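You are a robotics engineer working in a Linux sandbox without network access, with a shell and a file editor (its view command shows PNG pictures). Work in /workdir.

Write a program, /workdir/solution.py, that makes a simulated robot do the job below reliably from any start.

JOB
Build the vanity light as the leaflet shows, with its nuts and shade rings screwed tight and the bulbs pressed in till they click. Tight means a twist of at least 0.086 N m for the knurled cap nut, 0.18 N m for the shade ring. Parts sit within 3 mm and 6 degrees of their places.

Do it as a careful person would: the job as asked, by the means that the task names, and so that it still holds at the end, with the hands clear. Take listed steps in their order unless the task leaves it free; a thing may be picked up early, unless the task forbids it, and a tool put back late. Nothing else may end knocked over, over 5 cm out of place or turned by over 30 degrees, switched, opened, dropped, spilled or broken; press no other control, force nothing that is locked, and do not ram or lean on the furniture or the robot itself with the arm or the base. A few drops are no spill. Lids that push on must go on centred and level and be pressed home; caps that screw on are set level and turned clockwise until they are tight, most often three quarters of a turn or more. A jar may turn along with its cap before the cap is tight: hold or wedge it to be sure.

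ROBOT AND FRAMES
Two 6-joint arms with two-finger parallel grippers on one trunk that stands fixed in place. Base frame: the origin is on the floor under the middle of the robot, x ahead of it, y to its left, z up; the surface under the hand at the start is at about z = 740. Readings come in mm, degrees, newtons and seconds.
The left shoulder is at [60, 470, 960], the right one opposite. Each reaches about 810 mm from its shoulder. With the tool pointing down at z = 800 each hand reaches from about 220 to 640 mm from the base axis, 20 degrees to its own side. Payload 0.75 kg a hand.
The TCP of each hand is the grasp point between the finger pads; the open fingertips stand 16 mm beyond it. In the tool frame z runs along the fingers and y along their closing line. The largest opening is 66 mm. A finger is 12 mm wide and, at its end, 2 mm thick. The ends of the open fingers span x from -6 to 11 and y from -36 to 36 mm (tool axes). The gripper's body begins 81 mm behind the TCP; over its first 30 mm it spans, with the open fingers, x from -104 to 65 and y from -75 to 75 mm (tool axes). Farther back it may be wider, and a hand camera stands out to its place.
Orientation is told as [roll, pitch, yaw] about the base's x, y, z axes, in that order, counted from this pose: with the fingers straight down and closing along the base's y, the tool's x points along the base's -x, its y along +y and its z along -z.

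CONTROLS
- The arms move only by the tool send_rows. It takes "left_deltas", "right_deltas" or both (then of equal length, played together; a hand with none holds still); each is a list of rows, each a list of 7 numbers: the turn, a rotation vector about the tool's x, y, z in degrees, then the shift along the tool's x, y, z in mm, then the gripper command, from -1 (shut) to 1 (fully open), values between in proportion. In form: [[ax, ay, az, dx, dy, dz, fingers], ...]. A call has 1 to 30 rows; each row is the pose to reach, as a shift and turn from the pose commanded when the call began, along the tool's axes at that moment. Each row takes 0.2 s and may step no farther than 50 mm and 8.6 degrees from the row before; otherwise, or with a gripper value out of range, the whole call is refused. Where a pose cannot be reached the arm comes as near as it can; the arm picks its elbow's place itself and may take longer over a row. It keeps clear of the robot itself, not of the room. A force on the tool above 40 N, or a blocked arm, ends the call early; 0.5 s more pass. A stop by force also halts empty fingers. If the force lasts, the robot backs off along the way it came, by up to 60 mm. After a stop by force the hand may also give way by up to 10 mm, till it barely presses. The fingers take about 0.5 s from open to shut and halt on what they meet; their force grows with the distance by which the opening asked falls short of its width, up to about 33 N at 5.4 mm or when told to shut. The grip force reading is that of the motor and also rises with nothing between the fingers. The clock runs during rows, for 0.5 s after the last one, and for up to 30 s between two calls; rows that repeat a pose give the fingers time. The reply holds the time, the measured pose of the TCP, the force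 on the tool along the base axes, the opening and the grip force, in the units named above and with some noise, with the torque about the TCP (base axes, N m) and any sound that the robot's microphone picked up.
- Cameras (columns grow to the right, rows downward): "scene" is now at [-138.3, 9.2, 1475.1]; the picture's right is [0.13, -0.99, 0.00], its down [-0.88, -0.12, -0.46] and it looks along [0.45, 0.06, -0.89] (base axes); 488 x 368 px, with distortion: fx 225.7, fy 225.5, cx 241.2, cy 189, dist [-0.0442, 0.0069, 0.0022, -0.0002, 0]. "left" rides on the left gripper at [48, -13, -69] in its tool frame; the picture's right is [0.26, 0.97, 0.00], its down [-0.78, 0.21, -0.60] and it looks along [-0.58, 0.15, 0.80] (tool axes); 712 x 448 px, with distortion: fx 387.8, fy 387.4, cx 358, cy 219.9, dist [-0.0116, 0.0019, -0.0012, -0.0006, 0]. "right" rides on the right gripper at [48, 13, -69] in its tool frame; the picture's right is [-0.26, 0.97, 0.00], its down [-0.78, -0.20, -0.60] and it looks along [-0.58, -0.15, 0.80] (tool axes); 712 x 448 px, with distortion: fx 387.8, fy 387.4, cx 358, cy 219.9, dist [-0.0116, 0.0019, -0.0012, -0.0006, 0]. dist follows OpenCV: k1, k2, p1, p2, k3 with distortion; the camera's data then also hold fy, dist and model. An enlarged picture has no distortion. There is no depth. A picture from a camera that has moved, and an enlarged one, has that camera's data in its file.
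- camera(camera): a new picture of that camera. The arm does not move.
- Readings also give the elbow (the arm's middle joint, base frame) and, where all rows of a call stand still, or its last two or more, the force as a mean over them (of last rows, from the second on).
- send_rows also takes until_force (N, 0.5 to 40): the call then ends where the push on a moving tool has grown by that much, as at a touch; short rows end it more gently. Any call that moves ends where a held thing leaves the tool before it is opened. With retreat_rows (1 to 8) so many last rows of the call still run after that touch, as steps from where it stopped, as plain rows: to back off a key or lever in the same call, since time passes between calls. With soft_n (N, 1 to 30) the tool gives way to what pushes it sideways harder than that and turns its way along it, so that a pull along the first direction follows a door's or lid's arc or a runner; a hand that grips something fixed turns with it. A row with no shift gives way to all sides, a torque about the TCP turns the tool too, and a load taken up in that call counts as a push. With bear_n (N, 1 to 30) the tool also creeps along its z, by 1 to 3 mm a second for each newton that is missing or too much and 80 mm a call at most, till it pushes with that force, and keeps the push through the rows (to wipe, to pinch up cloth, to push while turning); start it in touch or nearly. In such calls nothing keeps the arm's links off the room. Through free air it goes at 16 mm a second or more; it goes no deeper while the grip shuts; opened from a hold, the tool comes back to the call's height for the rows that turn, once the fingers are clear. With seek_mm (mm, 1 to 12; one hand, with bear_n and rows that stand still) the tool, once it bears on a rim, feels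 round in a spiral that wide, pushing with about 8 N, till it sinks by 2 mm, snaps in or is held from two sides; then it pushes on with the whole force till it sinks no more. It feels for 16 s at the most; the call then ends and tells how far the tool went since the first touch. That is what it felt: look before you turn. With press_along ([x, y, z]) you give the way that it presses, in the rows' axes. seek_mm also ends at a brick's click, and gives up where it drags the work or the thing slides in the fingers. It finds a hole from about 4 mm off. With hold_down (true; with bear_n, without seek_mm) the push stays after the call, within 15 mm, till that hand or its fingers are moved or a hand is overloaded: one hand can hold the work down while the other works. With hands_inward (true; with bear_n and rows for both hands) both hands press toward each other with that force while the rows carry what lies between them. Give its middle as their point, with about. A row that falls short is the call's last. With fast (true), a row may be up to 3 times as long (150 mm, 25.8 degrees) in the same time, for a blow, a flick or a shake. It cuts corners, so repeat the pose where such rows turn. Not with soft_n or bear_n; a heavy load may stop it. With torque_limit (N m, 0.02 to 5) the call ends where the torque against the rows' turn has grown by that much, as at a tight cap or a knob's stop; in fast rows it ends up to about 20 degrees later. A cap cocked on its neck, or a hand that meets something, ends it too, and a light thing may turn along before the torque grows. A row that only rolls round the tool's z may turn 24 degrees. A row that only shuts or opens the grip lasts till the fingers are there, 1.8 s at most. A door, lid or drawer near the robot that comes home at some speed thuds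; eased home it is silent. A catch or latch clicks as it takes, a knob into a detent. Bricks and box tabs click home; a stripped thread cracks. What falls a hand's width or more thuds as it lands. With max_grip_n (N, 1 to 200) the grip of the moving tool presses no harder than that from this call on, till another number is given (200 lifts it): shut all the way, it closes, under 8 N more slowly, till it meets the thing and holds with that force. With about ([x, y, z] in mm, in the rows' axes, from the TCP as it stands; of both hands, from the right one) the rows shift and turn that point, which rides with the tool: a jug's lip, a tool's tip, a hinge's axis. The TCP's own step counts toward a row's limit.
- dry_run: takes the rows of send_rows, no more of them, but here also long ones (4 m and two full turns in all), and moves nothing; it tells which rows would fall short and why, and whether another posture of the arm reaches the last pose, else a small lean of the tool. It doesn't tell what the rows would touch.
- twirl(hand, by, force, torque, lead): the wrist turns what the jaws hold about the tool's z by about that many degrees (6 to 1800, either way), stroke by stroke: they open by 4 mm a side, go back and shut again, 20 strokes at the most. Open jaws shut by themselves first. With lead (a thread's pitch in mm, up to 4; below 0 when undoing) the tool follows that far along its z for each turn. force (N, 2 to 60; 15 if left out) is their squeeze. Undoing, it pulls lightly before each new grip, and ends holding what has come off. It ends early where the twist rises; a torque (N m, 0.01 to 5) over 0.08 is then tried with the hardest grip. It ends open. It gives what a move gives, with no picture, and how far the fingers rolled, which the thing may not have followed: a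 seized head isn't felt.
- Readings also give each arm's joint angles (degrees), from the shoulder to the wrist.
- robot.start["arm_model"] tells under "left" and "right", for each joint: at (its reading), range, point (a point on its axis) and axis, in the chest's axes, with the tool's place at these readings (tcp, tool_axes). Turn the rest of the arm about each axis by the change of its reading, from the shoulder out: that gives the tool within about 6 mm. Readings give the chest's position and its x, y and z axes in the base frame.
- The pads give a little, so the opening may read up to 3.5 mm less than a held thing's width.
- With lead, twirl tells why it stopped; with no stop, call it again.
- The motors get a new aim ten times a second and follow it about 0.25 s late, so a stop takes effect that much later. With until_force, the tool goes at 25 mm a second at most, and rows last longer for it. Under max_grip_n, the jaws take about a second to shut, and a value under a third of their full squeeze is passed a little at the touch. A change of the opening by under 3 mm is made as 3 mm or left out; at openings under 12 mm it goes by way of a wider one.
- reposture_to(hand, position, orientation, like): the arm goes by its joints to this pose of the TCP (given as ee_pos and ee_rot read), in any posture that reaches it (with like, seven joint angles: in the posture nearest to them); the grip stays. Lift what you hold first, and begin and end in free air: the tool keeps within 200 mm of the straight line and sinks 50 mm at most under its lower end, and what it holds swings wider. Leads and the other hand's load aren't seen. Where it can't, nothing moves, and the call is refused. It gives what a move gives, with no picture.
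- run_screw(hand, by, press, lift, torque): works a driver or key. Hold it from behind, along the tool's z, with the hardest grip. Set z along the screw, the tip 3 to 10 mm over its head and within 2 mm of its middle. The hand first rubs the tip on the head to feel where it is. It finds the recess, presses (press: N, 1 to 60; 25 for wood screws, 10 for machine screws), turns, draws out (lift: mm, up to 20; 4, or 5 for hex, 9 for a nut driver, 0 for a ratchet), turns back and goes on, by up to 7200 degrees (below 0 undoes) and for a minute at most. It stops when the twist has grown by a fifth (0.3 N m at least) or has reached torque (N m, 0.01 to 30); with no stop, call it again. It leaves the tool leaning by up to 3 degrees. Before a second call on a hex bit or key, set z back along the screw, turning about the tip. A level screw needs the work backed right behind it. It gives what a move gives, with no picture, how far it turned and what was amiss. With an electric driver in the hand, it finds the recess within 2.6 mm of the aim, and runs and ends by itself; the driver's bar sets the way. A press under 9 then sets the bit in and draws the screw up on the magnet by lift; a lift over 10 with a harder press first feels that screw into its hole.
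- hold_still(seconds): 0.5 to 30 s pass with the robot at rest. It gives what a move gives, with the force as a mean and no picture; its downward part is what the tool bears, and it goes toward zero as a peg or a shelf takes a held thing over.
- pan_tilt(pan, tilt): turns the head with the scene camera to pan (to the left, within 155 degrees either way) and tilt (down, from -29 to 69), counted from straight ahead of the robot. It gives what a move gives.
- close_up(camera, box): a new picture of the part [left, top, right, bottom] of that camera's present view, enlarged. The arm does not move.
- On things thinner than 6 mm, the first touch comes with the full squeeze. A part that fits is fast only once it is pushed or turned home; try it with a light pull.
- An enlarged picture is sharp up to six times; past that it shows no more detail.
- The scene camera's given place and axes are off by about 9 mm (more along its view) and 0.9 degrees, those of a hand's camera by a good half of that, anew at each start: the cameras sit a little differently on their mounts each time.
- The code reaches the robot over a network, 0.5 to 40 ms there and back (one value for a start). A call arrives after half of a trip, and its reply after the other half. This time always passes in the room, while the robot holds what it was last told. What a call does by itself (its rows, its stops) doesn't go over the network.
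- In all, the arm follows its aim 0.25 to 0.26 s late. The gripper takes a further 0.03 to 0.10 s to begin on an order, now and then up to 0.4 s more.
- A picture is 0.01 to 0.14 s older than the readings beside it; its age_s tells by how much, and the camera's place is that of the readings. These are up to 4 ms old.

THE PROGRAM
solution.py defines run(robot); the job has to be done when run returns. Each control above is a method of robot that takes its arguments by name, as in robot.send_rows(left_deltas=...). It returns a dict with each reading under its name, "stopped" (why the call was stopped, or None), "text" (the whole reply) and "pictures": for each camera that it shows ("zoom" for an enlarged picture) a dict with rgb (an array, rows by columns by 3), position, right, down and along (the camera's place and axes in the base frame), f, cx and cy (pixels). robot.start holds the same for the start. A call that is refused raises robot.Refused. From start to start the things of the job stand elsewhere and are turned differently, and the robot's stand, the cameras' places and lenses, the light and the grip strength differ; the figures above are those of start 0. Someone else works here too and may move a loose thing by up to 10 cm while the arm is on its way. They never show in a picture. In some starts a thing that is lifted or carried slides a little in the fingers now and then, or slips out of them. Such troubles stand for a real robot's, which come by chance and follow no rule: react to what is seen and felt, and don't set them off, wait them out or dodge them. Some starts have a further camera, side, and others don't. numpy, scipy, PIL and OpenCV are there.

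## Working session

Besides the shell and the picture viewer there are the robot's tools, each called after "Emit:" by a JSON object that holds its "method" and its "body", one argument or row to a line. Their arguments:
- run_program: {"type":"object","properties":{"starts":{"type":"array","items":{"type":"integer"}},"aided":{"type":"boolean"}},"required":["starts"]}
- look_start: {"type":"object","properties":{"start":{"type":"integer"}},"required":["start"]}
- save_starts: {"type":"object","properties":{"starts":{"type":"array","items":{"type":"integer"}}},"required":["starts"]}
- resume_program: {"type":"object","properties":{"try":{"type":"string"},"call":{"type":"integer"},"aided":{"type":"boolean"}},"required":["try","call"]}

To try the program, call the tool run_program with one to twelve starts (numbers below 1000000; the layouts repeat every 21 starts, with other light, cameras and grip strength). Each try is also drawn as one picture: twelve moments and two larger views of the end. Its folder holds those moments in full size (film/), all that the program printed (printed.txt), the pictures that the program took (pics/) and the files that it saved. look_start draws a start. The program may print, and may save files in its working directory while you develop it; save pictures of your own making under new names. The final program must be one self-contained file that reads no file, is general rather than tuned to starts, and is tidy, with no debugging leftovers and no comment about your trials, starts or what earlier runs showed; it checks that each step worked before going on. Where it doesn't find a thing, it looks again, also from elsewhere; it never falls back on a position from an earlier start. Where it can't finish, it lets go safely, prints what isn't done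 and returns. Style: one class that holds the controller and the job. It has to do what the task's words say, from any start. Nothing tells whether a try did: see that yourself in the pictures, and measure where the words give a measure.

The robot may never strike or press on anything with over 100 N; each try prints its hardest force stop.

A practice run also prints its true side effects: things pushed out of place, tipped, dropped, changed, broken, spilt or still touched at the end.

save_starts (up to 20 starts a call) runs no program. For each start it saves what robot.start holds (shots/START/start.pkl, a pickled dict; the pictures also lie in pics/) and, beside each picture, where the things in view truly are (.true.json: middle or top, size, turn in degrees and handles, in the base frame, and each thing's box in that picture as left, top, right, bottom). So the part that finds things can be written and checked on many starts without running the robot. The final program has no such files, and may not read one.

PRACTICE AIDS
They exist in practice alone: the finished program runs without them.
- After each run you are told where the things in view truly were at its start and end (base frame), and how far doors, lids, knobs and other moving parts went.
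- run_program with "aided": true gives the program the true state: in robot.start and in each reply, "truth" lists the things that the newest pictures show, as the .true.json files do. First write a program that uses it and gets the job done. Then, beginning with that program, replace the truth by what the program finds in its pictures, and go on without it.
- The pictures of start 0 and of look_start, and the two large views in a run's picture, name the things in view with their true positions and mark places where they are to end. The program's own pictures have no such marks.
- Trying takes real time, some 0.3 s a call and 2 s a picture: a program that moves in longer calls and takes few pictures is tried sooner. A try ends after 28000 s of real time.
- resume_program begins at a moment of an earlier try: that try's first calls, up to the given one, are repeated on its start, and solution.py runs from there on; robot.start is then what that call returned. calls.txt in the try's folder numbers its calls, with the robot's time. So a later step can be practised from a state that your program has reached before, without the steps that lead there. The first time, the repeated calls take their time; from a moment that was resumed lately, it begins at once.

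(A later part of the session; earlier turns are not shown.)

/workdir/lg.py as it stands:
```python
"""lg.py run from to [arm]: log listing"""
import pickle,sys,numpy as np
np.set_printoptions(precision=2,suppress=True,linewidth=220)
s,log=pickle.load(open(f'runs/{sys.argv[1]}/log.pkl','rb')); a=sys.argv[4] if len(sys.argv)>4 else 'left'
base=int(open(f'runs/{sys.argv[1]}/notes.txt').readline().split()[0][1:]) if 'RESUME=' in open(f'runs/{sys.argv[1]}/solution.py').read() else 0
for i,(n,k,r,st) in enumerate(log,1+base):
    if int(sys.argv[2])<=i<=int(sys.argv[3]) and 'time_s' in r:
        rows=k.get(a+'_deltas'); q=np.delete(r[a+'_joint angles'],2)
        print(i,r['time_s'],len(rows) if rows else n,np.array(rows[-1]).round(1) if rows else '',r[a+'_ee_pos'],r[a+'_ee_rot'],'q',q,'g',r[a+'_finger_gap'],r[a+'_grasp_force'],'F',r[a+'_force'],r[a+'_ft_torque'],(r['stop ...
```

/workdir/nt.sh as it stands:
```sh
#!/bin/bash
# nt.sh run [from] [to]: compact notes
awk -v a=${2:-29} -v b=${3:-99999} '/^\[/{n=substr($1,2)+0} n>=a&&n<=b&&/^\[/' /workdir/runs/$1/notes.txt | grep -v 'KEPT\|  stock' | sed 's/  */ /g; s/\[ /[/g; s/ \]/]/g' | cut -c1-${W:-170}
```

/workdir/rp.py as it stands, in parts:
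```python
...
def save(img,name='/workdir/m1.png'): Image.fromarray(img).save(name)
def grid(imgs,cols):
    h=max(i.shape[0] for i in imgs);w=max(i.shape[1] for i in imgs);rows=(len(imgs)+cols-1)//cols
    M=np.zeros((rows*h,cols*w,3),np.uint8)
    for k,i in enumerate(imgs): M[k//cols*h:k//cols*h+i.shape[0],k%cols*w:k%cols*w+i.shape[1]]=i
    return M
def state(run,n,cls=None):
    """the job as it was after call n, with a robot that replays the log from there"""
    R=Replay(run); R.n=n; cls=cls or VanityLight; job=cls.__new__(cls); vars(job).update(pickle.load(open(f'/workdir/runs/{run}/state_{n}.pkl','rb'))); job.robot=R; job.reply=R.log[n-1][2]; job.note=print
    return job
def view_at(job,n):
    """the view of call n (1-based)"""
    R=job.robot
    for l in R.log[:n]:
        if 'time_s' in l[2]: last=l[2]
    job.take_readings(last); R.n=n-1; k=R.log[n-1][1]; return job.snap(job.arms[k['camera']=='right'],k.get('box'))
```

```bash
cd /workdir && W=150 ./nt.sh 024_start66 255 320 | grep -v 'calib\|hidden' | head -60; echo ---74;  W=150 ./nt.sh 024_start74 255 352 | grep -v 'calib\|hidden\|settle' | head -90
```

```text
[256 401.2] part 0.77 0.77 n189 [5.74 -5.68 5.36] axis [-0. 0.01 1.] z 759.6
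[256 401.2] PICK gasket left cost 19.2 grip 2 [617.77 308.08 759.59] lean 10 d 547 q456 [1. 54. -4.] to [376.85 115.81]
[258 402.6] part 0.76 0.76 n189 [-0.53 -0.55 0.72] axis [0. 0. 1.] z 760.3
[259 403.9] settle [0.66 0.48 0.49 0.23 -0.28 -0.03]
[261 406.3] gap 49.7 high -0.2
[261 406.3] ease [0. 0. 0.]
[262 407.0] ease [-0.33 0.1 0.71]
[263 407.7] ease [0.16 -0.02 3.81]
[264 408.6] STOPPED send_rows stopped in row 1 (left hand): the held thing left the tool; the commanded pose is now the measured one
[264 408.6] ease [1.46 0.89 7.24]
[265 409.4] ease [4.77 -1.09 25.98]
[266 411.0] DELIVER gasket cost 18.6 [376.85 115.81] lean 10 d 442 q456 [-1. 35. 6.]
[267 413.1] UNSURE [0.1 1.64 0.08 -1.13 -0.4 0.76]
[271 415.9] put down [0.8 -0.25 5.65 -0.06 -0.15 -0.09]
[273 418.1] PICK gasket left cost 5.1 grip 0 [377.64 115.56 749.] lean 0 d 479 q456 [0. 51. 2.] to 140.0
[275 419.4] part 0.87 0.87 n180 [-2.75 -1.71 2.22] axis [0.01 -0.01 1.] z 751.2
[276 420.7] settle [-0.38 0. -1.12 0.05 0.23 -0.22]
[277 421.6] gap 8.4 high 1.3
[278 423.0] DELIVER gasket cost 0.4 140.0 lean 10 d 493 q456 [-11. 61. 2.]
[280 425.1] load 0.75 n171 [0.38 -0.47 0.83 -0.42 -1.84 0.05] at [4.8 20.45 15.24] gap 8.4
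[281 426.2] settle [0.53 0.3 1.02 -0.15 -0.01 0.29]
[282 427.2] tipped [0.16 142.26 79.47] gap 8.4 tips 81.1
[283 427.9] drawn [-0.4 138.97 79.06] gap 8.4
[287 430.9] seat 0.85 0.85 n127 [-0.64 -0.61 58.18] tilt 2.1 want 55.5
[287 430.9] TRUE [493.0, 240.0, 807.0] tilt 0 est-true [-5.3 2.2 2.2]
[287 430.9] PICK gasket left cost 20.3 grip 2 [612.47 233.82 754.35] lean 22 d 533 q456 [-14. 41. 41.] to [376.93 115.68]
[289 432.8] part 0.83 0.83 n186 [6.03 -5.03 4.11] axis [-0. 0. 1.] z 758.5
[289 432.8] PICK gasket left cost 20.5 grip 4 [618.5 228.78 758.46] lean 20 d 538 q456 [2. 41. -2.] to [376.93 115.68]
[291 434.3] part 0.82 0.82 n189 [0.16 -0.52 1.47] axis [-0. 0. 1.] z 759.9
[292 435.6] settle [0.19 0.28 0.14 0.19 0.08 0.04]
[296 439.8] gap 49.7 high -2.7
[296 439.8] ease [0. 0. 0.]
[297 440.6] ease [-0.12 -0.34 4.1]
[298 441.3] ease [0.31 -0.45 4.98]
[299 442.5] ease [-0.96 -0.14 5.82]
[300 443.8] ease [-0.35 0.71 11.71]
[301 444.9] DELIVER gasket cost 22.6 [376.93 115.68] lean 21 d 438 q456 [-30. 36. 85.]
[304 448.4] put down [0.14 -1.04 8.26 -0.11 -0.12 -0.29]
[305 449.2] STOPPED send_rows stopped in row 1 (left hand): the force on the tool passed its limit at 40 N (the readings are from after the stop); the
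[306 450.5] UNSURE [-0.19 0.98 0.18 0.33 -0.19 -0.26]
[306 450.5] PICK gasket left cost 5.5 grip 4 [377.07 114.64 749.] lean 10 d 441 q456 [-0. 35. 3.] to 0.0
[307 451.9] UNSURE [-0.12 0.59 0.13 0.29 0.36 -0.53]
[310 453.7] part 0.86 0.86 n184 [-4.59 -0.16 1.39] axis [-0. 0. 1.] z 750.4
[311 455.1] settle [-0.88 0.95 -1.97 -0. 0.15 -0.24]
[312 456.0] gap 8.4 high 1.8
[313 457.3] DELIVER gasket cost 0.6 0.0 lean 14 d 533 q456 [-6. 55. -16.]
[315 459.2] load 0.75 n173 [-1.79 -0.49 0.99 -0.23 -0.96 -0.02] at [5.41 20.42 16.09] gap 8.4
[316 460.4] settle [-0.08 -0.3 1.07 0.17 0.01 -0.21]
[317 461.3] tipped [0.76 3.17 78.58] gap 8.4 tips 80.5
[318 462.1] drawn [-0.04 -0.63 78.9] gap 8.4
---74
[255 387.2] ease [-0.68 0.14 7.1]
[256 387.9] ease [-0.9 0.03 7.62]
[257 388.6] ease [-1. -0.07 7.82]
[258 389.4] ease [-0.99 -0.06 8.15]
[259 390.1] ease [-1.09 -0.21 8.33]
[263 393.9] HITCH the gasket does not come up
[263 393.9] PICK gasket left cost 18.4 grip 1 [564.33 478.03 753.87] lean 2 d 501 q456 [-1. 52. 19.] to [322.91 184.96]
[265 395.4] part 0.72 0.72 n193 [-7.1 1.9 4.36] axis [-0.01 0. 1.] z 758.2
[265 395.4] PICK gasket left cost 18.2 grip 0 [557.23 479.93 758.23] lean 1 d 497 q456 [0. 52. 2.] to [322.91 184.96]
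[267 396.7] part 0.74 0.74 n186 [-0.24 0.3 0.74] axis [-0.01 0. 1.] z 759.0
[269 399.7] gap 48.0 high -0.1
[269 399.7] ease [0. 0. 0.]
[270 400.4] ease [-1.16 -0.43 0.47]
[271 401.1] ease [-1.15 -0.33 0.64]
[272 401.9] ease [0.36 -0.07 3.97]
[273 403.3] ease [-0.68 -0.04 6.52]
[274 404.0] ease [-1.1 -0.24 6.75]
[275 404.7] ease [-1.1 -0.19 7.05]
[276 405.4] ease [-0.55 -0.09 11.89]
[277 407.1] DELIVER gasket cost 18.4 [323.2 125.59] lean 0 d 436 q456 [-0. 43. -2.]
[280 411.1] put down [0.07 0.34 5.58 -0.02 -0.06 -0.09]
[282 413.3] PICK gasket left cost 5.1 grip 1 [323.27 125.93 749.] lean 0 d 434 q456 [0. 42. 1.] to 0.0
[284 414.4] part 0.81 0.81 n183 [-1.49 -2.17 2.] axis [0. -0.01 1.] z 751.0
[286 416.8] gap 7.5 high 1.2
[287 418.1] DELIVER gasket cost 0.7 0.0 lean 10 d 401 q456 [13. 48. 2.]
[289 420.6] load 0.72 n191 [0.02 0.65 0.65 1.28 -1.52 0.05] at [4.58 -20.24 14.79] gap 7.5
[293 424.1] tipped [-0.64 -2.29 81.45] gap 7.5 tips 83.0
[294 424.8] drawn [-0.65 -1.86 81.52] gap 7.5
[298 427.7] seat 0.52 0.52 n164 [-0.99 -0.54 76.24] tilt 33.4 want 55.5
[298 427.7] TRUE [441.0, 349.0, 824.0] tilt 38 est-true [-8.3 2.1 2.9]
[298 427.7] HITCH the gasket is not seen on its seat
[298 427.7] PICK gasket left cost 15.8 grip 11 [432.11 352. 825.24] lean 16 d 371 q456 [-21. 42. -109.] to [322.92 184.98]
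[300 430.6] part 0.70 0.70 n182 [1.11 -0.61 -1.8] axis [0.34 -0.5 0.8] z 823.4
[303 434.4] gap 48.9 high -1.1
[303 434.4] ease [0. 0. 0.]
[304 435.2] ease [-0.47 -0.02 1.48]
[305 435.9] ease [-1.07 -0.2 2.68]
[306 436.6] ease [-0.23 0.47 4.19]
[307 437.3] ease [0.23 -0.61 5.82]
[308 438.0] ease [-0.93 -0.84 7.25]
[309 438.8] ease [0.87 0.22 10.09]
[310 439.6] ease [1.44 0.46 12.73]
[311 441.3] DELIVER gasket cost 14.8 [322.92 185.01] lean 35 d 512 q456 [1. 86. 2.]
[314 445.3] put down [1.36 -2.01 0.66 -0.32 -0.4 -0.18]
[316 447.5] PICK gasket left cost 5.1 grip 0 [324.29 183. 749.] lean 0 d 391 q456 [-0. 37. 0.] to 0.0
[318 449.1] part 0.86 0.86 n186 [-5.19 5.29 2.42] axis [0.01 0. 1.] z 751.4
[320 451.5] gap 7.5 high 1.1
[321 452.8] DELIVER gasket cost 0.8 0.0 lean 10 d 398 q456 [-13. 49. 3.]
[323 454.8] load 0.74 n168 [-0.12 -0.74 1.42 -0.2 -1.36 -0.01] at [4.61 20.15 15.45] gap 7.5
[328 459.1] tipped [0.9 2.96 80.84] gap 7.5 tips 82.9
[329 459.8] drawn [-1.18 -0.91 81.] gap 7.5
[333 463.0] seat 0.76 0.76 n128 [-0.17 -0.36 57.93] tilt 1.5 want 55.5
[333 463.0] TRUE [440.0, 351.0, 807.0] tilt 0 est-true [-8.1 1.4 1.9]
[333 463.0] PICK gasket left cost 20.5 grip 2 [562.61 557.14 758.73] lean 12 d 470 q456 [2. 37. -2.] to [335.3 66.3]
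[335 465.1] part 0.34 0.34 n196 [-2.35 -7.95 3.85] axis [-0. -0.02 1.] z 762.6
[335 465.1] FORGET gasket [562.61 557.14 758.73]
[335 465.1] TRUE [575.0, 546.0, 761.0] tilt 22 est-true [-12.4 11.1 -0.3]
[335 465.1] HITCH the gasket is not where it was
[335 465.1] SEARCH gasket [562.61 557.14 758.73] 0
[337 466.8] PICK gasket left cost 16.3 grip 11 [566.34 548.86 759.75] lean 26 d 499 q456 [-30. 55. -78.] to [322.95 184.98]
[339 470.0] part 0.77 0.77 n185 [-0.12 0.55 0.12] axis [0.21 -0.32 0.92] z 759.9
[342 473.7] gap 49.5 high -0.1
[342 473.7] ease [0. 0. 0.]
[343 474.4] ease [0.4 -0.4 1.82]
[344 475.8] ease [-0.86 0.47 4.36]
[345 477.0] ease [-0.3 -0.8 6.27]
[346 478.6] STOPPED send_rows stopped in row 1 (left hand): the held thing left the tool; the commanded pose is now the measured one
[346 478.6] ease [0.45 0.03 13.42]
[348 481.3] FORGET gasket [573.63 552.15 813.85]
[348 481.3] TRUE [599.0, 558.0, 802.0] tilt 25 est-true [-25. -6.5 13.7]
[348 481.3] HITCH the gasket slipped out of the fingers
[348 481.3] SEARCH gasket [573.63 552.15 813.85] 0
[349 483.2] UNSURE [0.23 1.4 -0.02 -0.21 0.23 0.54]
[352 484.9] PICK gasket left cost 17.2 grip 11 [589.29 560.39 758.94] lean 30 d 460 q456 [-43. 32. -107.] to [322.95 184.98]
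```

```bash
cd /workdir && cat > v1.py <<'EOF'
from rp import *
run='024_start82'
job=state(run,125)
for p in job.parts:
    if np.linalg.norm(p.T[:2,3]-[640,-100])<200 and not p.slot: print(p.kind,p.T[:3,3])
print(job.mat[:3,3])
v=view_at(job,130); v2=view_at(job,138)
save(grid([v.rgb,v2.rgb],2))
EOF
rm -f m1.png; python3 v1.py; python3 lg.py 024_start82 130 136 right | cut -c1-220
```

```text
shade [ 541.29 -130.42  755.19]
ring [632.68  -7.43 747.41]
nut [663.59 -90.87 739.97]
[440.07 205.93 749.  ]
131 200.4 3 [-0.8  1.  -0.1 -0.8  1.9 48.8 -0. ] [642.8, -92.6, 772.0] [1.3, 43.9, -157.6] q [  36.    61.4   55.4  -28.5   22.7 -143.5] g 31.6 0.1 F [-8.0, -5.5, 5.2] [-0.08, 0.27, -0.01] 
132 201.1 1 [-0.2 -0.4  0.1 -1.8  0.8  0.4 -0. ] [643.5, -93.5, 771.8] [1.3, 44.0, -158.0] q [  36.    61.5   55.3  -29.2   22.9 -142.6] g 31.6 0.5 F [-3.0, -2.2, 4.6] [-0.02, 0.23, -0.05] 
133 201.8 1 [ 0.1 -0.1 -0.1 -0.6 -0.2  0.1 -0. ] [643.8, -93.9, 771.7] [1.3, 44.1, -158.1] q [  36.    61.6   55.3  -29.6   22.9 -142.2] g 31.6 0.8 F [0.8, 0.9, 4.4] [-0.14, 0.47, -0.15] 
134 202.5 1 [ 0.3  0.1 -0.2 -0.  -4.4 -0.8 -0. ] [643.0, -93.7, 770.2] [1.4, 43.6, -157.8] q [  36.    61.7   55.1  -28.4   23.2 -143.5] g 31.6 0.0 F [-6.0, -5.8, 4.9] [-0.08, 0.18, 0.0] 
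135 203.4 1 [ 0. -0. -0.  0.  0.  0. -1.] [642.9, -93.5, 769.9] [1.6, 43.6, -157.5] q [  36.    61.7   55.1  -28.4   23.2 -143.7] g 15.9 30.6 F [-4.9, -4.8, 4.9] [-0.04, 0.07, -0.07] 
136 205.0 4 [  0.5   2.4   0.6  46.3  -0.2 -40.7  -1. ] [642.0, -93.9, 799.0] [1.8, 43.4, -157.6] q [  36.1   58.3   56.   -26.4   25.8 -145.9] g 15.9 30.2 F [7.3, 5.8, -5.3] [0.05, -0.15, 0.09] 
```

View /workdir/m1.png

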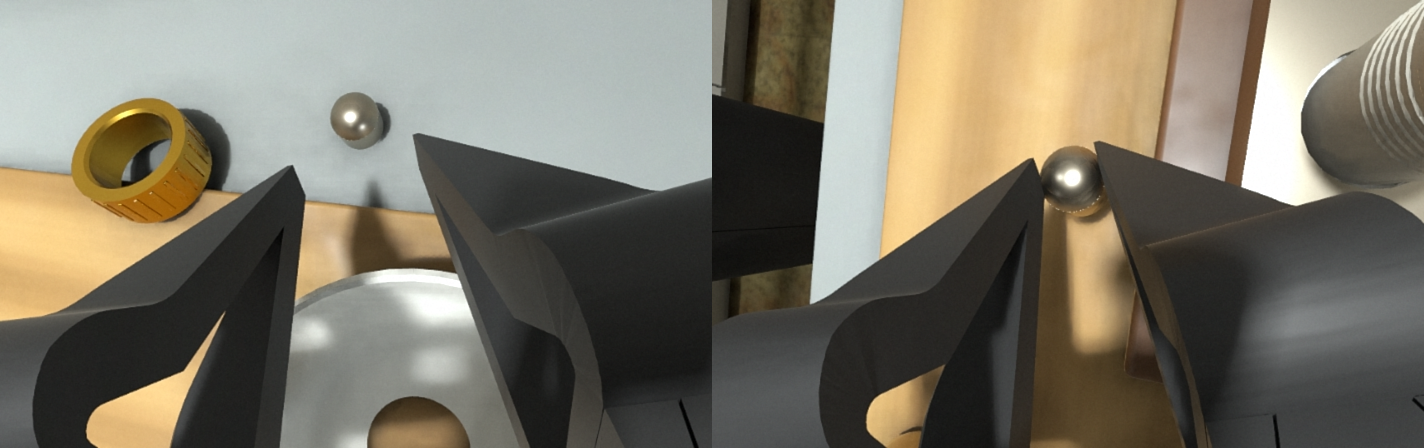

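```bash
cd /workdir && python3 lg.py 024_start66 296 307 left | cut -c1-230; python3 lg.py 024_start66 262 272 left | cut -c1-230;  python3 lg.py 024_start74 247 263 left | cut -c1-230; W=150 ./nt.sh 024_start74 243 255
```

```text
296 439.8 1 [-0. -0.  0.  0. -0.  0. -1.] [625.4, 221.5, 772.6] [0.9, -22.7, -23.3] q [24.1 52.6 64.8 -1.8 40.   2.1] g 49.7 32.3 F [-6.9, 3.5, 2.5] [-0.06, -0.03, 0.0] 
297 440.6 1 [  0.   -2.3  -0.1 -17.9   0.3 -24.5  -1. ] [625.3, 221.2, 776.7] [0.8, -22.7, -23.3] q [24.1 52.2 64.8 -1.7 40.4  2.1] g 45.6 14.9 F [7.0, -5.8, -5.0] [0.19, -0.04, 0.0] 
298 441.3 1 [-0.   0.3  0.   0.2  0.1 -2.3 -1. ] [625.7, 221.1, 777.6] [0.8, -22.8, -23.2] q [24.1 52.  64.9 -1.7 40.3  2.1] g 39.7 32.1 F [17.4, -8.2, -7.5] [0.11, 0.12, 0.02] 
299 442.5 1 [-0.  -0.1  0.  -1.5  0.1 -2.4 -1. ] [624.5, 221.4, 778.4] [0.8, -22.5, -23.2] q [24.2 51.9 64.9 -1.9 40.7  2.3] g 39.7 6.8 F [11.7, -5.3, -9.1] [-0.01, -0.11, 0.0] 
300 443.8 1 [-0.1 -0.3  0.1 -1.9  0.2 -2.4 -1. ] [625.1, 222.2, 784.3] [1.1, -22.5, -23.4] q [24.1 51.3 64.9 -2.1 41.3  2.2] g 34.8 3.4 F [6.5, -2.9, -4.7] [0.1, 0.17, 0.0] 
301 444.9 3 [  0.1  -0.1   0.1 -12.8   0.  -26.6  -1. ] [625.8, 222.2, 811.2] [1.0, -22.8, -23.0] q [24.1 48.7 64.5 -2.  44.1  2.4] g 24.0 29.7 F [-2.2, 0.5, -3.7] [-0.07, -0.18, 0.01] 
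302 447.3 9 [  30.7    2.    73.7  198.5 -203.8  -32.4   -1. ] [380.0, 107.1, 784.3] [2.3, -20.7, -103.7] q [ 41.7  34.5  98.1  27.9  38.7 -82.3] g 24.0 29.4 F [2.4, -1.6, 3.7] [0.12, 0.15, -0.08] 
304 448.4 2 [-0.   0.  -0.   6.9 -0.9 17.4 -1. ] [379.7, 107.0, 768.1] [2.5, -20.8, -103.8] q [ 41.7  36.5  98.2  29.4  36.7 -84.2] g 23.8 29.6 F [1.1, 1.4, 7.8] [0.17, 0.15, -0.07] 
305 449.2 1 [-0.   0.  -0.   0.   0.   0.   0.9] [375.3, 106.7, 769.2] [1.4, -20.8, -103.3] q [ 41.9  36.3  98.3  29.5  37.6 -83.6] g 44.8 12.6 F [1.9, -0.7, -0.7] [0.03, 0.06, -0.02] stopped in r
306 450.5 4 [ -1.7  -0.9   0.3  -7.    5.5 -78.4   0.9] [383.1, 126.1, 835.3] [2.3, -21.5, -103.5] q [ 39.2  26.9  99.9  26.4  44.5 -81.4] g 62.6 0.1 F [6.7, -5.7, -3.6] [-0.11, -0.15, 0.08] 
307 451.9 4 [-11.4   9.6 -44.8 -25.8 -16.3  24.   -0.4] [360.0, 101.8, 830.0] [0.2, -12.6, -56.7] q [50.3 26.8 99.   1.9 41.6 -7.7] g 20.2 0.0 F [-3.0, 3.4, 0.2] [0.17, 0.17, -0.02] 
262 407.0 1 [  0.2  -2.6  -0.1 -13.8  -0.3 -27.7  -1. ] [623.3, 301.9, 773.4] [0.3, -11.5, -13.3] q [17.  52.9 61.5 -1.2 54.1  4.2] g 49.7 32.1 F [-0.2, 1.2, -5.6] [-0.05, -0.22, -0.01] 
263 407.7 1 [-0.  -0.  -0.  -0.6  0.  -2.6 -1. ] [623.8, 301.8, 776.5] [0.3, -11.5, -13.3] q [17.  52.7 61.4 -1.3 54.5  4.3] g 49.7 32.1 F [2.0, -0.3, -4.6] [-0.1, -0.09, 0.01] 
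264 408.6 1 [-0.   0.3 -0.   0.6  0.1 -2.6 -1. ] [625.0, 302.6, 780.0] [0.7, -11.9, -13.5] q [17.  52.3 61.4 -1.7 54.5  4.3] g 30.0 31.7 F [7.7, -2.1, 1.6] [0.26, 0.3, 0.05] stopped in r
265 409.4 1 [  0.6  -2.7  -0.4 -14.3  -1.4 -33.2  -1. ] [628.1, 300.8, 798.9] [0.3, -13.1, -13.4] q [17.  50.5 61.4 -1.4 55.1  4.2] g 30.5 7.6 F [8.9, -1.9, -3.5] [-0.02, -0.13, 0.01] 
266 411.0 3 [  0.1  -2.1  -0.1 -16.8  -0.2 -42.2  -1. ] [632.3, 298.9, 842.0] [0.0, -14.8, -13.2] q [17.  46.7 60.2 -1.1 58.3  4.2] g 24.3 30.7 F [1.0, -0.6, -4.4] [-0.05, -0.14, -0.01] 
267 413.1 7 [   9.5    4.2   39.3  214.7 -245.9   -2.7   -1. ] [384.5, 105.0, 813.3] [1.4, -12.9, -53.6] q [48.5 30.6 96.4 -0.4 40.1 -4.8] g 24.3 30.8 F [1.7, -1.1, 2.9] [0.09, 0.13, 0.03] 
268 413.8 reposture_to  [380.0, 107.4, 787.9] [0.6, -11.7, -53.5] q [48.4 33.4 97.   0.6 38.  -5.5] g 24.3 30.8 F [0.3, -2.8, 3.3] [0.17, 0.11, -0.03] 
269 414.9 hold_still  [379.9, 107.7, 786.5] [0.6, -11.6, -53.5] q [48.4 33.5 97.   0.7 37.9 -5.6] g 24.3 30.8 F [1.1, -1.1, 3.7] [0.17, 0.11, -0.04] 
271 415.9 2 [ 0.  -0.  -0.   4.3 -0.2 20.8 -1. ] [380.7, 107.1, 768.0] [0.6, -11.8, -53.5] q [48.4 35.9 97.1  0.7 35.3 -5.7] g 24.3 31.0 F [0.4, 0.1, 8.3] [0.33, 0.15, 0.03] 
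272 416.8 1 [-0.   0.  -0.  -0.   0.   0.   0.9] [375.2, 101.6, 768.6] [0.0, -12.0, -53.5] q [49.1 35.8 97.1  1.7 35.1 -5.7] g 62.4 0.0 F [-4.7, -5.0, 12.5] [0.5, 0.03, 0.13] 
247 379.2 3 [-0.6 -0.6  0.1  6.6 -2.1 60.4  0.9] [575.2, 556.4, 773.9] [1.3, -4.6, 9.1] q [-9.  44.4 77.8 -1.6 53.3  1. ] g 63.3 0.1 F [1.3, 0.9, 2.6] [-0.07, 0.19, 0.01] 
248 380.1 2 [ 0.   0.   0.   0.2 -0.1  2.   0.9] [574.5, 556.3, 769.4] [1.3, -4.4, 9.1] q [-9.  44.9 77.8 -1.6 53.   1. ] g 63.3 0.1 F [-2.1, -0.4, 3.2] [-0.05, 0.18, 0.02] 
249 381.6 1 [ 0. -0.  0.  0. -0.  0. -1.] [575.1, 556.4, 769.1] [1.3, -4.6, 9.1] q [-9.  44.9 77.8 -1.7 52.7  1.1] g 49.5 33.0 F [-6.3, -0.5, 4.6] [0.04, -0.13, 0.01] 
250 382.3 1 [ -0.   -2.5  -0.1  -9.6   0.6 -24.9  -1. ] [575.5, 556.3, 770.8] [1.3, -4.7, 9.2] q [-9.  44.7 77.8 -1.6 52.8  1.1] g 49.5 32.6 F [9.9, 1.4, -4.8] [0.02, -0.04, -0.01] 
251 383.7 1 [-0.1  0.1  0.   0.2  0.3 -2.4 -1. ] [574.8, 556.7, 775.5] [1.3, -4.7, 8.9] q [-9.1 44.1 77.9 -1.6 53.3  0.7] g 30.3 33.2 F [4.2, 0.6, -7.1] [0.07, -0.34, -0.05] 
252 384.9 1 [ 0.4  0.3 -0.3  0.9 -1.3 -0.  -1. ] [574.7, 556.6, 775.6] [1.3, -4.6, 9.1] q [-9.1 44.1 78.  -1.6 53.3  0.9] g 30.6 7.3 F [3.8, 1.1, -10.0] [0.12, -0.25, -0.07] 
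253 385.7 1 [-0.  -0.4  0.  -1.7  0.2 -4.8 -1. ] [574.6, 556.5, 775.8] [1.2, -4.6, 9.2] q [-9.1 44.1 78.  -1.6 53.4  1. ] g 30.6 7.7 F [3.2, 1.2, -12.9] [0.1, -0.27, 0.01] 
254 386.5 1 [ 0.1 -0.3 -0.1 -1.1 -0.2 -2.4 -1. ] [574.5, 556.5, 776.0] [1.2, -4.6, 9.3] q [-9.1 44.1 77.9 -1.6 53.5  1.1] g 30.6 7.3 F [11.4, 3.8, -11.7] [0.02, 0.05, 0.0] 
255 387.2 1 [-0.  -0.3 -0.  -1.1  0.1 -2.4 -1. ] [574.4, 556.6, 776.2] [1.2, -4.6, 9.3] q [-9.1 44.  78.  -1.6 53.5  1.1] g 30.6 7.1 F [6.4, 1.5, -14.3] [0.04, -0.28, 0.01] 
256 387.9 1 [ 0.  -0.3 -0.  -1.1 -0.1 -2.4 -1. ] [574.2, 556.5, 776.7] [1.2, -4.5, 9.5] q [-9.1 44.  77.9 -1.6 53.7  1.3] g 30.6 7.4 F [5.5, 2.5, -13.3] [-0.01, -0.17, 0.03] 
257 388.6 1 [-0.  -0.3  0.  -1.1  0.1 -2.4 -1. ] [574.1, 556.4, 776.9] [1.2, -4.5, 9.5] q [-9.1 44.  77.9 -1.6 53.7  1.3] g 30.6 7.2 F [3.1, 2.2, -13.9] [0.02, -0.28, 0.04] 
258 389.4 1 [-0.  -0.3  0.  -1.1  0.1 -2.4 -1. ] [574.1, 556.5, 777.2] [1.0, -4.4, 9.5] q [-9.2 44.  77.9 -1.2 53.8  1. ] g 30.6 7.0 F [11.5, 3.2, -14.3] [0.08, 0.02, 0.02] 
259 390.1 1 [ 0.2 -0.3 -0.2 -1.1 -0.7 -2.4 -1. ] [574.0, 556.3, 777.4] [1.1, -4.5, 9.6] q [-9.1 43.9 77.9 -1.4 53.8  1.2] g 30.6 7.1 F [12.0, 3.2, -14.1] [-0.02, 0.08, -0.01] 
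260 390.8 1 [ 0.  -0.6 -0.  -2.2  0.  -2.4 -1. ] [574.0, 556.3, 777.6] [1.0, -4.5, 9.7] q [-9.2 43.9 77.9 -1.3 53.8  1.2] g 30.3 6.9 F [11.0, 2.2, -14.7] [0.1, 0.16, 0.06] 
261 391.9 3 [-0.1  2.2  0.   4.8  0.4 -9.2 -1. ] [567.4, 559.1, 778.1] [1.2, -2.7, 10.2] q [-9.5 43.8 77.9 -1.4 55.7  1.5] g 30.3 32.9 F [8.3, 2.6, -29.3] [0.27, -0.53, 0.18] 
262 392.8 1 [ 0.  -0.   0.   0.   0.   0.   0.9] [574.9, 556.2, 804.4] [0.8, -4.5, 9.5] q [-9.2 41.3 77.1 -1.  57.2  0.8] g 63.3 0.1 F [-0.2, 0.4, -4.6] [0.06, -0.13, -0.02] 
263 393.9 3 [  0.2  -0.   -0.4  -4.5   1.  -62.9   0.9] [572.6, 555.2, 863.6] [0.8, -4.6, 9.6] q [-9.1 35.7 75.1 -1.  64.7  0.8] g 63.3 0.1 F [0.1, 0.0, -3.3] [0.08, -0.16, -0.04] 
[244 376.7] fixture hidden
[244 376.7] part 0.69 0.69 n189 [-0.76 -0.28 5.04] axis [-0.01 -0.01 1.] z 759.0
[244 376.7] PICK gasket left cost 18.2 grip 0 [562.81 557.82 758.96] lean 1 d 510 q456 [1. 54. -0.] to [322.91 184.96]
[246 377.9] fixture hidden
[246 377.9] part 0.70 0.70 n185 [-0.11 -0.79 -0.23] axis [-0.02 -0.02 1.] z 758.7
[247 379.2] settle [0.96 0.62 -0.71 0.02 -0.17 -0.09]
[249 381.6] gap 49.5 high -1.6
[249 381.6] ease [0. 0. 0.]
[250 382.3] ease [0.42 -0.09 1.68]
[251 383.7] ease [-0.28 0.29 6.37]
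[252 384.9] ease [-0.39 0.18 6.5]
[253 385.7] ease [-0.48 0.04 6.7]
[254 386.5] ease [-0.58 0.04 6.9]
[255 387.2] ease [-0.68 0.14 7.1]
```

```bash
cd /workdir && for f in runs/01[5-9]_*/notes.txt runs/024_*/notes.txt; do awk -v f=$(basename $(dirname $f)) '/PICK/{pk=$3" "$4} /    gap/{t0=$2+0; n0=$1} /FORGET/{fg=$0} /slipped out|slid in/{ if (pk !~ /gasket/) print f, $1, pk, "dt", ($2+0)-t0, substr(fg,index(fg,"FORGET")+7,50), ($0 ~ /slid/ ? "SLID":"") }' $f; done | cut -c1-140
```

```text
018_start10 [394 PICK shade dt 3.3  
018_start10 [428 PICK shade dt 1.3  
018_start10 raise PICK shade dt -364.2  
018_start10 <run_path>.Hitch: PICK shade dt -364.2  
018_start7 [100 PICK cup dt 3.5  
018_start7 [128 PICK cup dt 3.7  
024_start63 [241 PICK cup dt 3.4 cup [ 422.59 -137.79  775.95] 
024_start69 [458 PICK shade dt 5.2 shade [512.93  21.27 865.21] 
024_start72 [418 PICK shade dt 5.3 shade [483.05 328.37 894.66] 
```

```bash
cd /workdir && grep -h 'left the tool' runs/019_*/notes.txt runs/024_*/notes.txt | wc -l; for r in 019_start2* 024_start66 024_start69; do for d in runs/$r; do grep -H -B0 -A2 'left the tool' $d/notes.txt | grep -v '^--' | sed 's/runs.//; s/.notes.txt//; s/STOPPED send_rows stopped//; s/: the held.*//' | cut -c1-110; done; done | head -70
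```

```text
20
019_start22:[268 394.4]  in row 5 (left hand)
019_start22-[269 395.9] FORGET gasket [581.36 268.25 769.21]
019_start22-[269 395.9]       TRUE [575.0, 274.0, 761.0] tilt 8 est-true [ 6.4 -5.8 10.2]
019_start22:[281 409.5]  in row 5 (left hand)
019_start22-[282 411.0] FORGET gasket [582.87 348.29 770.35]
019_start22-[282 411.0]       TRUE [572.0, 355.0, 759.0] tilt 0 est-true [10.9 -6.7 13.3]
019_start22:[306 438.7]  in row 6 (left hand)
019_start22-[307 440.2] FORGET gasket [583.49 348.14 773.62]
019_start22-[307 440.2]       TRUE [573.0, 355.0, 759.0] tilt 0 est-true [10.4 -6.9 16.6]
019_start22:[316 450.8]  in row 9 (left hand)
019_start22-[317 452.3] FORGET gasket [582.27 347.01 777.29]
019_start22-[317 452.3]       TRUE [573.0, 355.0, 759.0] tilt 0 est-true [ 9.3 -8.  20.3]
019_start24:[279 422.9]  in row 5 (left hand)
019_start24-[280 424.4] FORGET gasket [617.89 309.69 770.52]
019_start24-[280 424.4]       TRUE [608.0, 288.0, 760.0] tilt 21 est-true [ 9.9 21.7 12.5]
019_start24:[316 470.1]  in row 7 (left hand)
019_start24-[317 471.6] FORGET gasket [618.67 227.33 775.87]
019_start24-[317 471.6]       TRUE [628.0, 224.0, 762.0] tilt 13 est-true [-9.3  3.3 15.9]
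019_start24:[400 581.6]  in row 7 (left hand)
019_start24-[401 583.2] FORGET gasket [622.51 225.49 775.84]
019_start24-[401 583.2]       TRUE [632.0, 207.0, 760.0] tilt 22 est-true [-9.1 18.4 17.8]
024_start66:[105 175.1]  in row 16 (left hand)
024_start66-[105 175.1]       grip 0.0 [ 2.8  -1.33 59.86] twist -0.020 turned 2212
024_start66-[107 177.6]     UNSURE [ 0.09  1.72 -0.46 -0.2   0.55 -0.17]
024_start66:[264 408.6]  in row 1 (left hand)
024_start66-[264 408.6]       ease [1.46 0.89 7.24]
024_start66-[265 409.4]       ease [ 4.77 -1.09 25.98]
024_start66:[431 609.2]  in row 2 (right hand)
024_start66-[431 609.2]       grip 28.4 [ 7.49 -4.11 84.98] twist 0.038 turned 882
024_start66-[433 611.9]     UNSURE [-0.06  1.5  -0.04 -0.14  0.31  0.04]
024_start69:[457 604.9]  in row 5 (right hand)
024_start69-[458 606.4] FORGET shade [512.93  21.27 865.21]
024_start69-[458 606.4]       TRUE [490.0, 201.0, 826.0] tilt 0 est-true [  23.2 -179.2   56.1]
```

```bash
cd /workdir && W=150 ./nt.sh 024_start66 100 150 | grep -v 'calib\|hidden\|grip ' | head -50;  W=150 ./nt.sh 024_start69 444 470 | grep -v 'calib\|hidden\|grip \|settle' | head -30; W=150 ./nt.sh 024_start71 565 600 | grep -v 'calib\|hidden\|settle' | head -40
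```

```text
[105 175.1] STOPPED send_rows stopped in row 16 (left hand): the held thing left the tool; the commanded pose is now the measured one
[107 177.6] UNSURE [0.09 1.72 -0.46 -0.2 0.55 -0.17]
[108 178.3] UNSURE [-0.01 1.82 -0.31 0.22 0.83 -0.21]
[111 180.1] POST nut -70.0 left lean 7 d 592 q456 [0. 73. -25.]
[112 181.4] settle [0.19 0.35 -0.22 0.11 -0.05 0.36]
[122 192.8] UNSURE [0.09 0.87 0.06 0.21 -0.01 -0.25]
[125 194.6] part 0.85 0.85 n56 [-0.69 -1.6 0.78] axis [-0.01 0.01 1.] z 749.6
[126 195.9] settle [-0.07 -0.86 -0.86 -0.01 0.12 0.08]
[127 196.8] gap 16.7 high 0.6
[128 198.2] DELIVER nut cost 8.9 [366.01 19.86] lean 11 d 543 q456 [-1. 53. -3.]
[130 200.4] load 0.80 n44 [-1.58 0.05 0.02 -1.09 -0.4 0.2] at [4.84 0.05 21.04] gap 16.7
[131 201.8] put down [-0.33 0.42 -0.06 0.3 0.06 0.11]
[136 210.0] part 0.72 0.72 n55 [-0.96 0.34 0.4] axis [-0.01 0. 1.] z 749.4
[137 211.5] settle [-0.09 -0.53 -1.29 0.1 0.2 -0.19]
[138 212.4] gap 16.5 high 0.6
[139 213.8] DELIVER nut cost 0.2 70.0 lean 11 d 489 q456 [1. 47. -3.]
[141 215.4] load 0.86 n42 [-0.94 -0.04 -0.07 0.63 -0.15 -0.12] at [4.13 -0.04 21.2] gap 16.5
[142 216.8] settle [0.93 -0.43 0.12 -0.16 -0.14 0.07]
[143 217.5] settle [1.13 -0.43 0.52 -0.16 -0.13 0.07]
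[144 218.2] settle [1.57 -0.75 1.51 -0.22 -0.22 0.07]
[145 218.9] settle [-0.08 0. 2.26 0.02 0.34 0.05]
[146 219.9] lower to 42.0: 47.5 [1.54 69.06] [-5.8, 3.8, 8.3]
[147 229.8] STOPPED send_rows stopped in row 3 (left hand): it sank and bears again, or is held from two sides; the commanded pose is now the measured
[147 229.8] > send_rows the left tool went since the first touch: [-1.2, 0.3, -5.6]
[147 229.8] sought 41.8 [0.57 69.08]
[149 231.8] UNSURE [-0.11 1.39 0.11 0.32 -0.04 -0.32]
[150 234.3] UNSURE [0.05 1.18 0.35 -0.05 -0.01 -0.1]
[448 595.0] part 0.11 0.19 n47 [-34.39 6.59 -2.25] axis [-0.03 0. 1.] z 752.5
[448 595.0] FORGET shade [611.29 -153.18 754.76]
[448 595.0] TRUE [586.0, -187.0, 766.0] tilt 0 est-true [24.6 33.8 5.6]
[448 595.0] HITCH the shade is not where it was
[448 595.0] SEARCH shade [611.29 -153.18 754.76] 0
[452 598.3] part 0.71 0.88 n83 [0.39 0.55 -2.22] axis [-0.01 -0.01 1.] z 751.5
[455 601.2] gap 2.7 high 0.0
[456 602.5] DELIVER shade cost 3.8 -140.0 lean 19 d 559 q456 [3. 54. 91.]
[457 604.9] STOPPED send_rows stopped in row 5 (right hand): the held thing left the tool; the commanded pose is now the measured one
[458 606.4] FORGET shade [512.93 21.27 865.21]
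[458 606.4] TRUE [490.0, 201.0, 826.0] tilt 0 est-true [23.2 -179.2 56.1]
[458 606.4] HITCH the shade slipped out of the fingers
[458 606.4] SEARCH shade [512.93 21.27 865.21] 0
[459 608.7] UNSURE [0.36 0.86 0.41 -1.33 -0.08 0.9]
[462 612.4] UNSURE [0.29 -0.59 2.06 -0.4 -0.93 0.81]
[468 618.8] part 0.79 0.90 n96 [-3.85 -4.5 1.61] axis [-0.01 -0.01 1.] z 751.7
[568 807.7] grip 44.5 [3.58 -2.15 70.8] twist 0.025 turned 969
[569 808.5] grip 44.5 [3.36 -2.18 70.79] twist 0.101 turned 969
[570 809.3] grip 44.5 [3.11 -2.29 70.77] twist 0.069 turned 969
[571 810.0] grip 44.5 [2.9 -2.59 70.79] twist 0.110 turned 969
[572 811.0] grip 44.5 [2.88 -2.85 70.78] twist 0.124 turned 969
[573 811.7] grip 44.3 [2.77 -3.06 70.79] twist 0.068 turned 969
[574 812.4] grip 44.3 [2.65 -3.17 70.79] twist 0.068 turned 969
[575 813.3] grip 44.3 [2.54 -3.31 70.7] twist 0.006 turned 969
[576 814.0] grip 44.3 [2.41 -3.47 70.67] twist 0.048 turned 969
[577 815.0] grip 44.3 [2.18 -3.59 70.67] twist 0.037 turned 969
[578 815.7] grip 44.3 [2.06 -3.74 70.56] twist 0.019 turned 969
[579 816.4] grip 44.3 [1.93 -3.76 70.96] twist 0.080 turned 969
[580 817.1] grip 44.3 [1.89 -3.88 70.95] twist 0.099 turned 969
[581 817.9] grip 44.3 [1.54 -3.9 70.93] twist 0.068 turned 969
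[582 818.6] grip 44.3 [1.4 -4.02 71.02] twist 0.100 turned 969
[583 819.3] grip 44.3 [1.28 -4.14 70.73] twist 0.050 turned 969
[584 820.1] grip 44.3 [1.14 -4.16 70.71] twist 0.079 turned 969
[585 820.8] grip 44.3 [1.02 -4.28 70.72] twist 0.060 turned 969
[586 821.5] grip 44.3 [0.69 -4.17 70.73] twist 0.076 turned 969
[587 822.2] grip 44.3 [0.36 -4.26 70.84] twist 0.086 turned 969
[589 824.5] HITCH the ring is not tight yet
[591 827.2] POST ring -140.0 left lean 1 d 588 q456 [-5. 81. -160.]
[595 832.0] grip 44.3 [0.34 1.22 73.2] twist 0.015 turned 969
[596 834.2] STOPPED send_rows stopped in row 9 (left hand): the torque grew by the amount asked; the commanded pose is now the measured one
[596 834.2] grip 44.5 [-1.33 -1.45 72.66] twist -0.018 turned 1037
[598 836.2] UNSURE [-0.32 1.09 0.66 -0.05 -0.26 0.08]
[599 837.6] UNSURE [-0.36 1.34 0.04 -0.01 0.29 0.41]
```

```bash
cd /workdir && W=150 ./nt.sh 024_start66 80 121 | grep 'grip \|POST' ; python3 lg.py 024_start66 102 106 left | cut -c1-230;  W=150 ./nt.sh 024_start66 412 446 | grep 'grip \|POST'; python3 lg.py 024_start66 426 432 right | cut -c1-230
```

```text
[80 115.7] grip 17.3 [0.39 1.14 50.61] twist -0.003 turned 589
[81 119.2] grip 16.5 [0.61 1.42 52.55] twist 0.018 turned 882
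[85 125.7] POST nut -70.0 left lean 7 d 587 q456 [0. 72. -160.]
[87 128.5] grip 17.3 [-0.15 2.19 45.09] twist -0.029 turned 882
[88 132.8] grip 16.7 [-0.68 -0.32 49.18] twist 0.011 turned 1177
[90 138.0] grip 17.3 [-0.34 2.16 46.68] twist -0.042 turned 1177
[91 141.9] grip 16.5 [0.68 -0.21 51.76] twist 0.051 turned 1471
[95 148.3] POST nut -70.0 left lean 7 d 588 q456 [0. 72. -160.]
[98 151.9] grip 17.6 [-0.55 2.07 43.8] twist -0.004 turned 1471
[99 155.8] grip 17.8 [-0.92 -0.39 45.07] twist -0.018 turned 1766
[101 160.8] grip 16.7 [-0.23 1.21 46.56] twist 0.004 turned 1766
[102 164.4] grip 16.7 [-0.74 -0.62 47.67] twist 0.020 turned 2059
[104 169.3] grip 17.3 [-0.19 1.49 47.97] twist 0.004 turned 2059
[105 175.1] grip 0.0 [2.8 -1.33 59.86] twist -0.020 turned 2212
[111 180.1] POST nut -70.0 left lean 7 d 592 q456 [0. 73. -25.]
[113 182.5] grip 16.5 [4.28 -1.99 42.39] twist 0.022 turned 2212
[114 183.3] grip 16.5 [4.05 -2.29 42.39] twist 0.099 turned 2212
[115 184.0] grip 16.5 [3.81 -2.56 42.49] twist 0.026 turned 2212
[116 184.7] grip 16.2 [3.87 -3.05 42.29] twist 0.145 turned 2212
[117 185.5] grip 16.2 [2.43 -3.2 42.11] twist 0.197 turned 2212
[118 186.3] grip 16.2 [1.98 -3.34 42.11] twist 0.197 turned 2212
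[120 188.5] PICK nut right cost 9.0 grip 2 [483.88 -246.32 748.8] lean 10 d 445 q456 [-1. 37. -4.] to [366.01 19.86]
102 164.4 13 [  0.    0.  294.3   0.    0.    0.   -1. ] [489.9, 26.8, 814.3] [6.2, 6.6, 179.9] q [  46.    60.    39.1   -0.5   71.9 -134.4] g 16.7 12.5 F [3.0, -2.8, 0.3] [-0.11, -0.1, 0.02] 
103 167.8 14 [   0.     0.  -295.     0.     0.     0.    -0.2] [489.4, 27.6, 815.6] [-3.5, 8.1, 113.4] q [ 46.   59.9  38.9  -0.5  72.4 159.8] g 27.8 0.0 F [-5.4, 4.8, -1.4] [-0.1, -0.07, -0.02] 
104 169.3 2 [-0.1 -0.   0.2 -0.1 -0.2 -1.  -1. ] [489.9, 28.0, 814.6] [-3.5, 8.1, 113.4] q [ 46.   59.9  39.   -0.5  72.2 159.7] g 17.3 15.3 F [10.2, -10.7, -0.4] [0.17, 0.09, 0.01] 
105 175.1 29 [  0.    0.  294.7   0.    0.    0.   -1. ] [491.6, 26.8, 826.3] [-0.6, -9.5, -38.9] q [45.9 59.2 38.3 -0.6 73.1  7.1] g 0.0 24.6 F [3.4, -3.5, 0.2] [0.14, 0.16, -0.02] stopped in r
106 176.3 2 [  0.3  -2.2  -0.   -8.8  -0.9 -20.6  -0.2] [491.9, 26.2, 828.4] [-0.7, -9.8, -38.9] q [46.  58.9 38.5 -0.6 72.8  7.1] g 28.1 0.0 F [7.6, -8.2, -2.4] [0.17, 0.14, 0.02] 
[420 579.4] POST ring -140.0 right lean 7 d 588 q456 [-1. 76. -160.]
[422 582.4] grip 45.6 [-1.49 0.41 75.39] twist 0.031 turned 0
[423 586.4] grip 44.8 [-0.21 -0.5 77.49] twist 0.017 turned 294
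[425 591.4] grip 44.8 [-0.87 0.55 77.59] twist 0.021 turned 294
[426 594.5] grip 44.6 [-0.64 -0.52 77.99] twist 0.041 turned 588
[428 599.9] grip 44.6 [0.3 1.27 80.29] twist -0.054 turned 588
[429 603.4] grip 44.3 [-0.32 -0.62 79.19] twist 0.067 turned 882
[431 609.2] grip 28.4 [7.49 -4.11 84.98] twist 0.038 turned 882
[437 614.5] POST ring -140.0 right lean 7 d 587 q456 [-1. 75. -160.]
[442 619.7] grip 45.1 [-1.28 -0.32 70.8] twist 0.012 turned 882
[443 625.4] grip 44.8 [-3.5 -0.02 70.11] twist -0.071 turned 1089
426 594.5 13 [  0.    0.  294.1   0.    0.    0.   -1. ] [489.5, -38.7, 842.4] [6.2, 4.1, -88.3] q [ 45.6  57.4  38.6  -1.4  76.7 134.2] g 44.6 8.1 F [-9.9, -9.9, 0.2] [0.08, -0.09, 0.04] 
427 598.2 14 [   0.     0.  -295.     0.     0.     0.     0.7] [491.0, -37.7, 844.2] [-1.3, 7.8, -154.6] q [  45.6   57.4   38.3   -1.5   76.5 -159.7] g 54.5 0.0 F [6.6, 7.4, 0.2] [-0.15, 0.1, -0.01] 
428 599.9 2 [ 0.1  0.4  0.3  1.6 -0.4 -1.8 -1. ] [490.8, -37.5, 844.7] [-1.2, 7.8, -154.4] q [  45.6   57.4   38.2   -1.5   76.6 -159.9] g 44.6 8.6 F [0.4, -0.1, -0.4] [-0.05, 0.1, -0.05] 
429 603.4 13 [  0.    0.  294.7   0.    0.    0.   -1. ] [489.8, -38.8, 843.6] [6.3, 4.1, -88.1] q [ 45.6  57.4  38.4  -1.4  76.9 134.1] g 44.3 8.0 F [-9.2, -8.5, -0.3] [0.06, -0.15, 0.06] 
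430 607.0 14 [   0.     0.  -295.     0.     0.     0.     0.7] [491.6, -36.8, 846.8] [-1.5, 8.0, -154.9] q [  45.6   57.4   37.8   -1.5   76.8 -159.4] g 55.4 0.1 F [8.3, 8.0, 0.7] [-0.18, 0.17, 0.03] 
431 609.2 2 [ 0.2  0.2  0.6  1.3 -0.6 -2.5 -1. ] [497.9, -42.9, 849.4] [-1.1, 8.1, -155.5] q [  44.9   57.4   37.3   -1.9   77.3 -159.5] g 28.4 0.1 F [4.2, 3.4, 1.0] [-0.09, 0.01, 0.03] stopped in r
432 610.6 2 [  0.8   1.9   0.1   6.9  -2.3 -19.3   0.7] [496.7, -40.9, 852.0] [-1.3, 8.3, -155.5] q [  45.1   57.1   37.3   -1.8   77.3 -159.3] g 55.1 0.1 F [7.3, 7.0, -1.2] [-0.16, 0.05, 0.01] 
```

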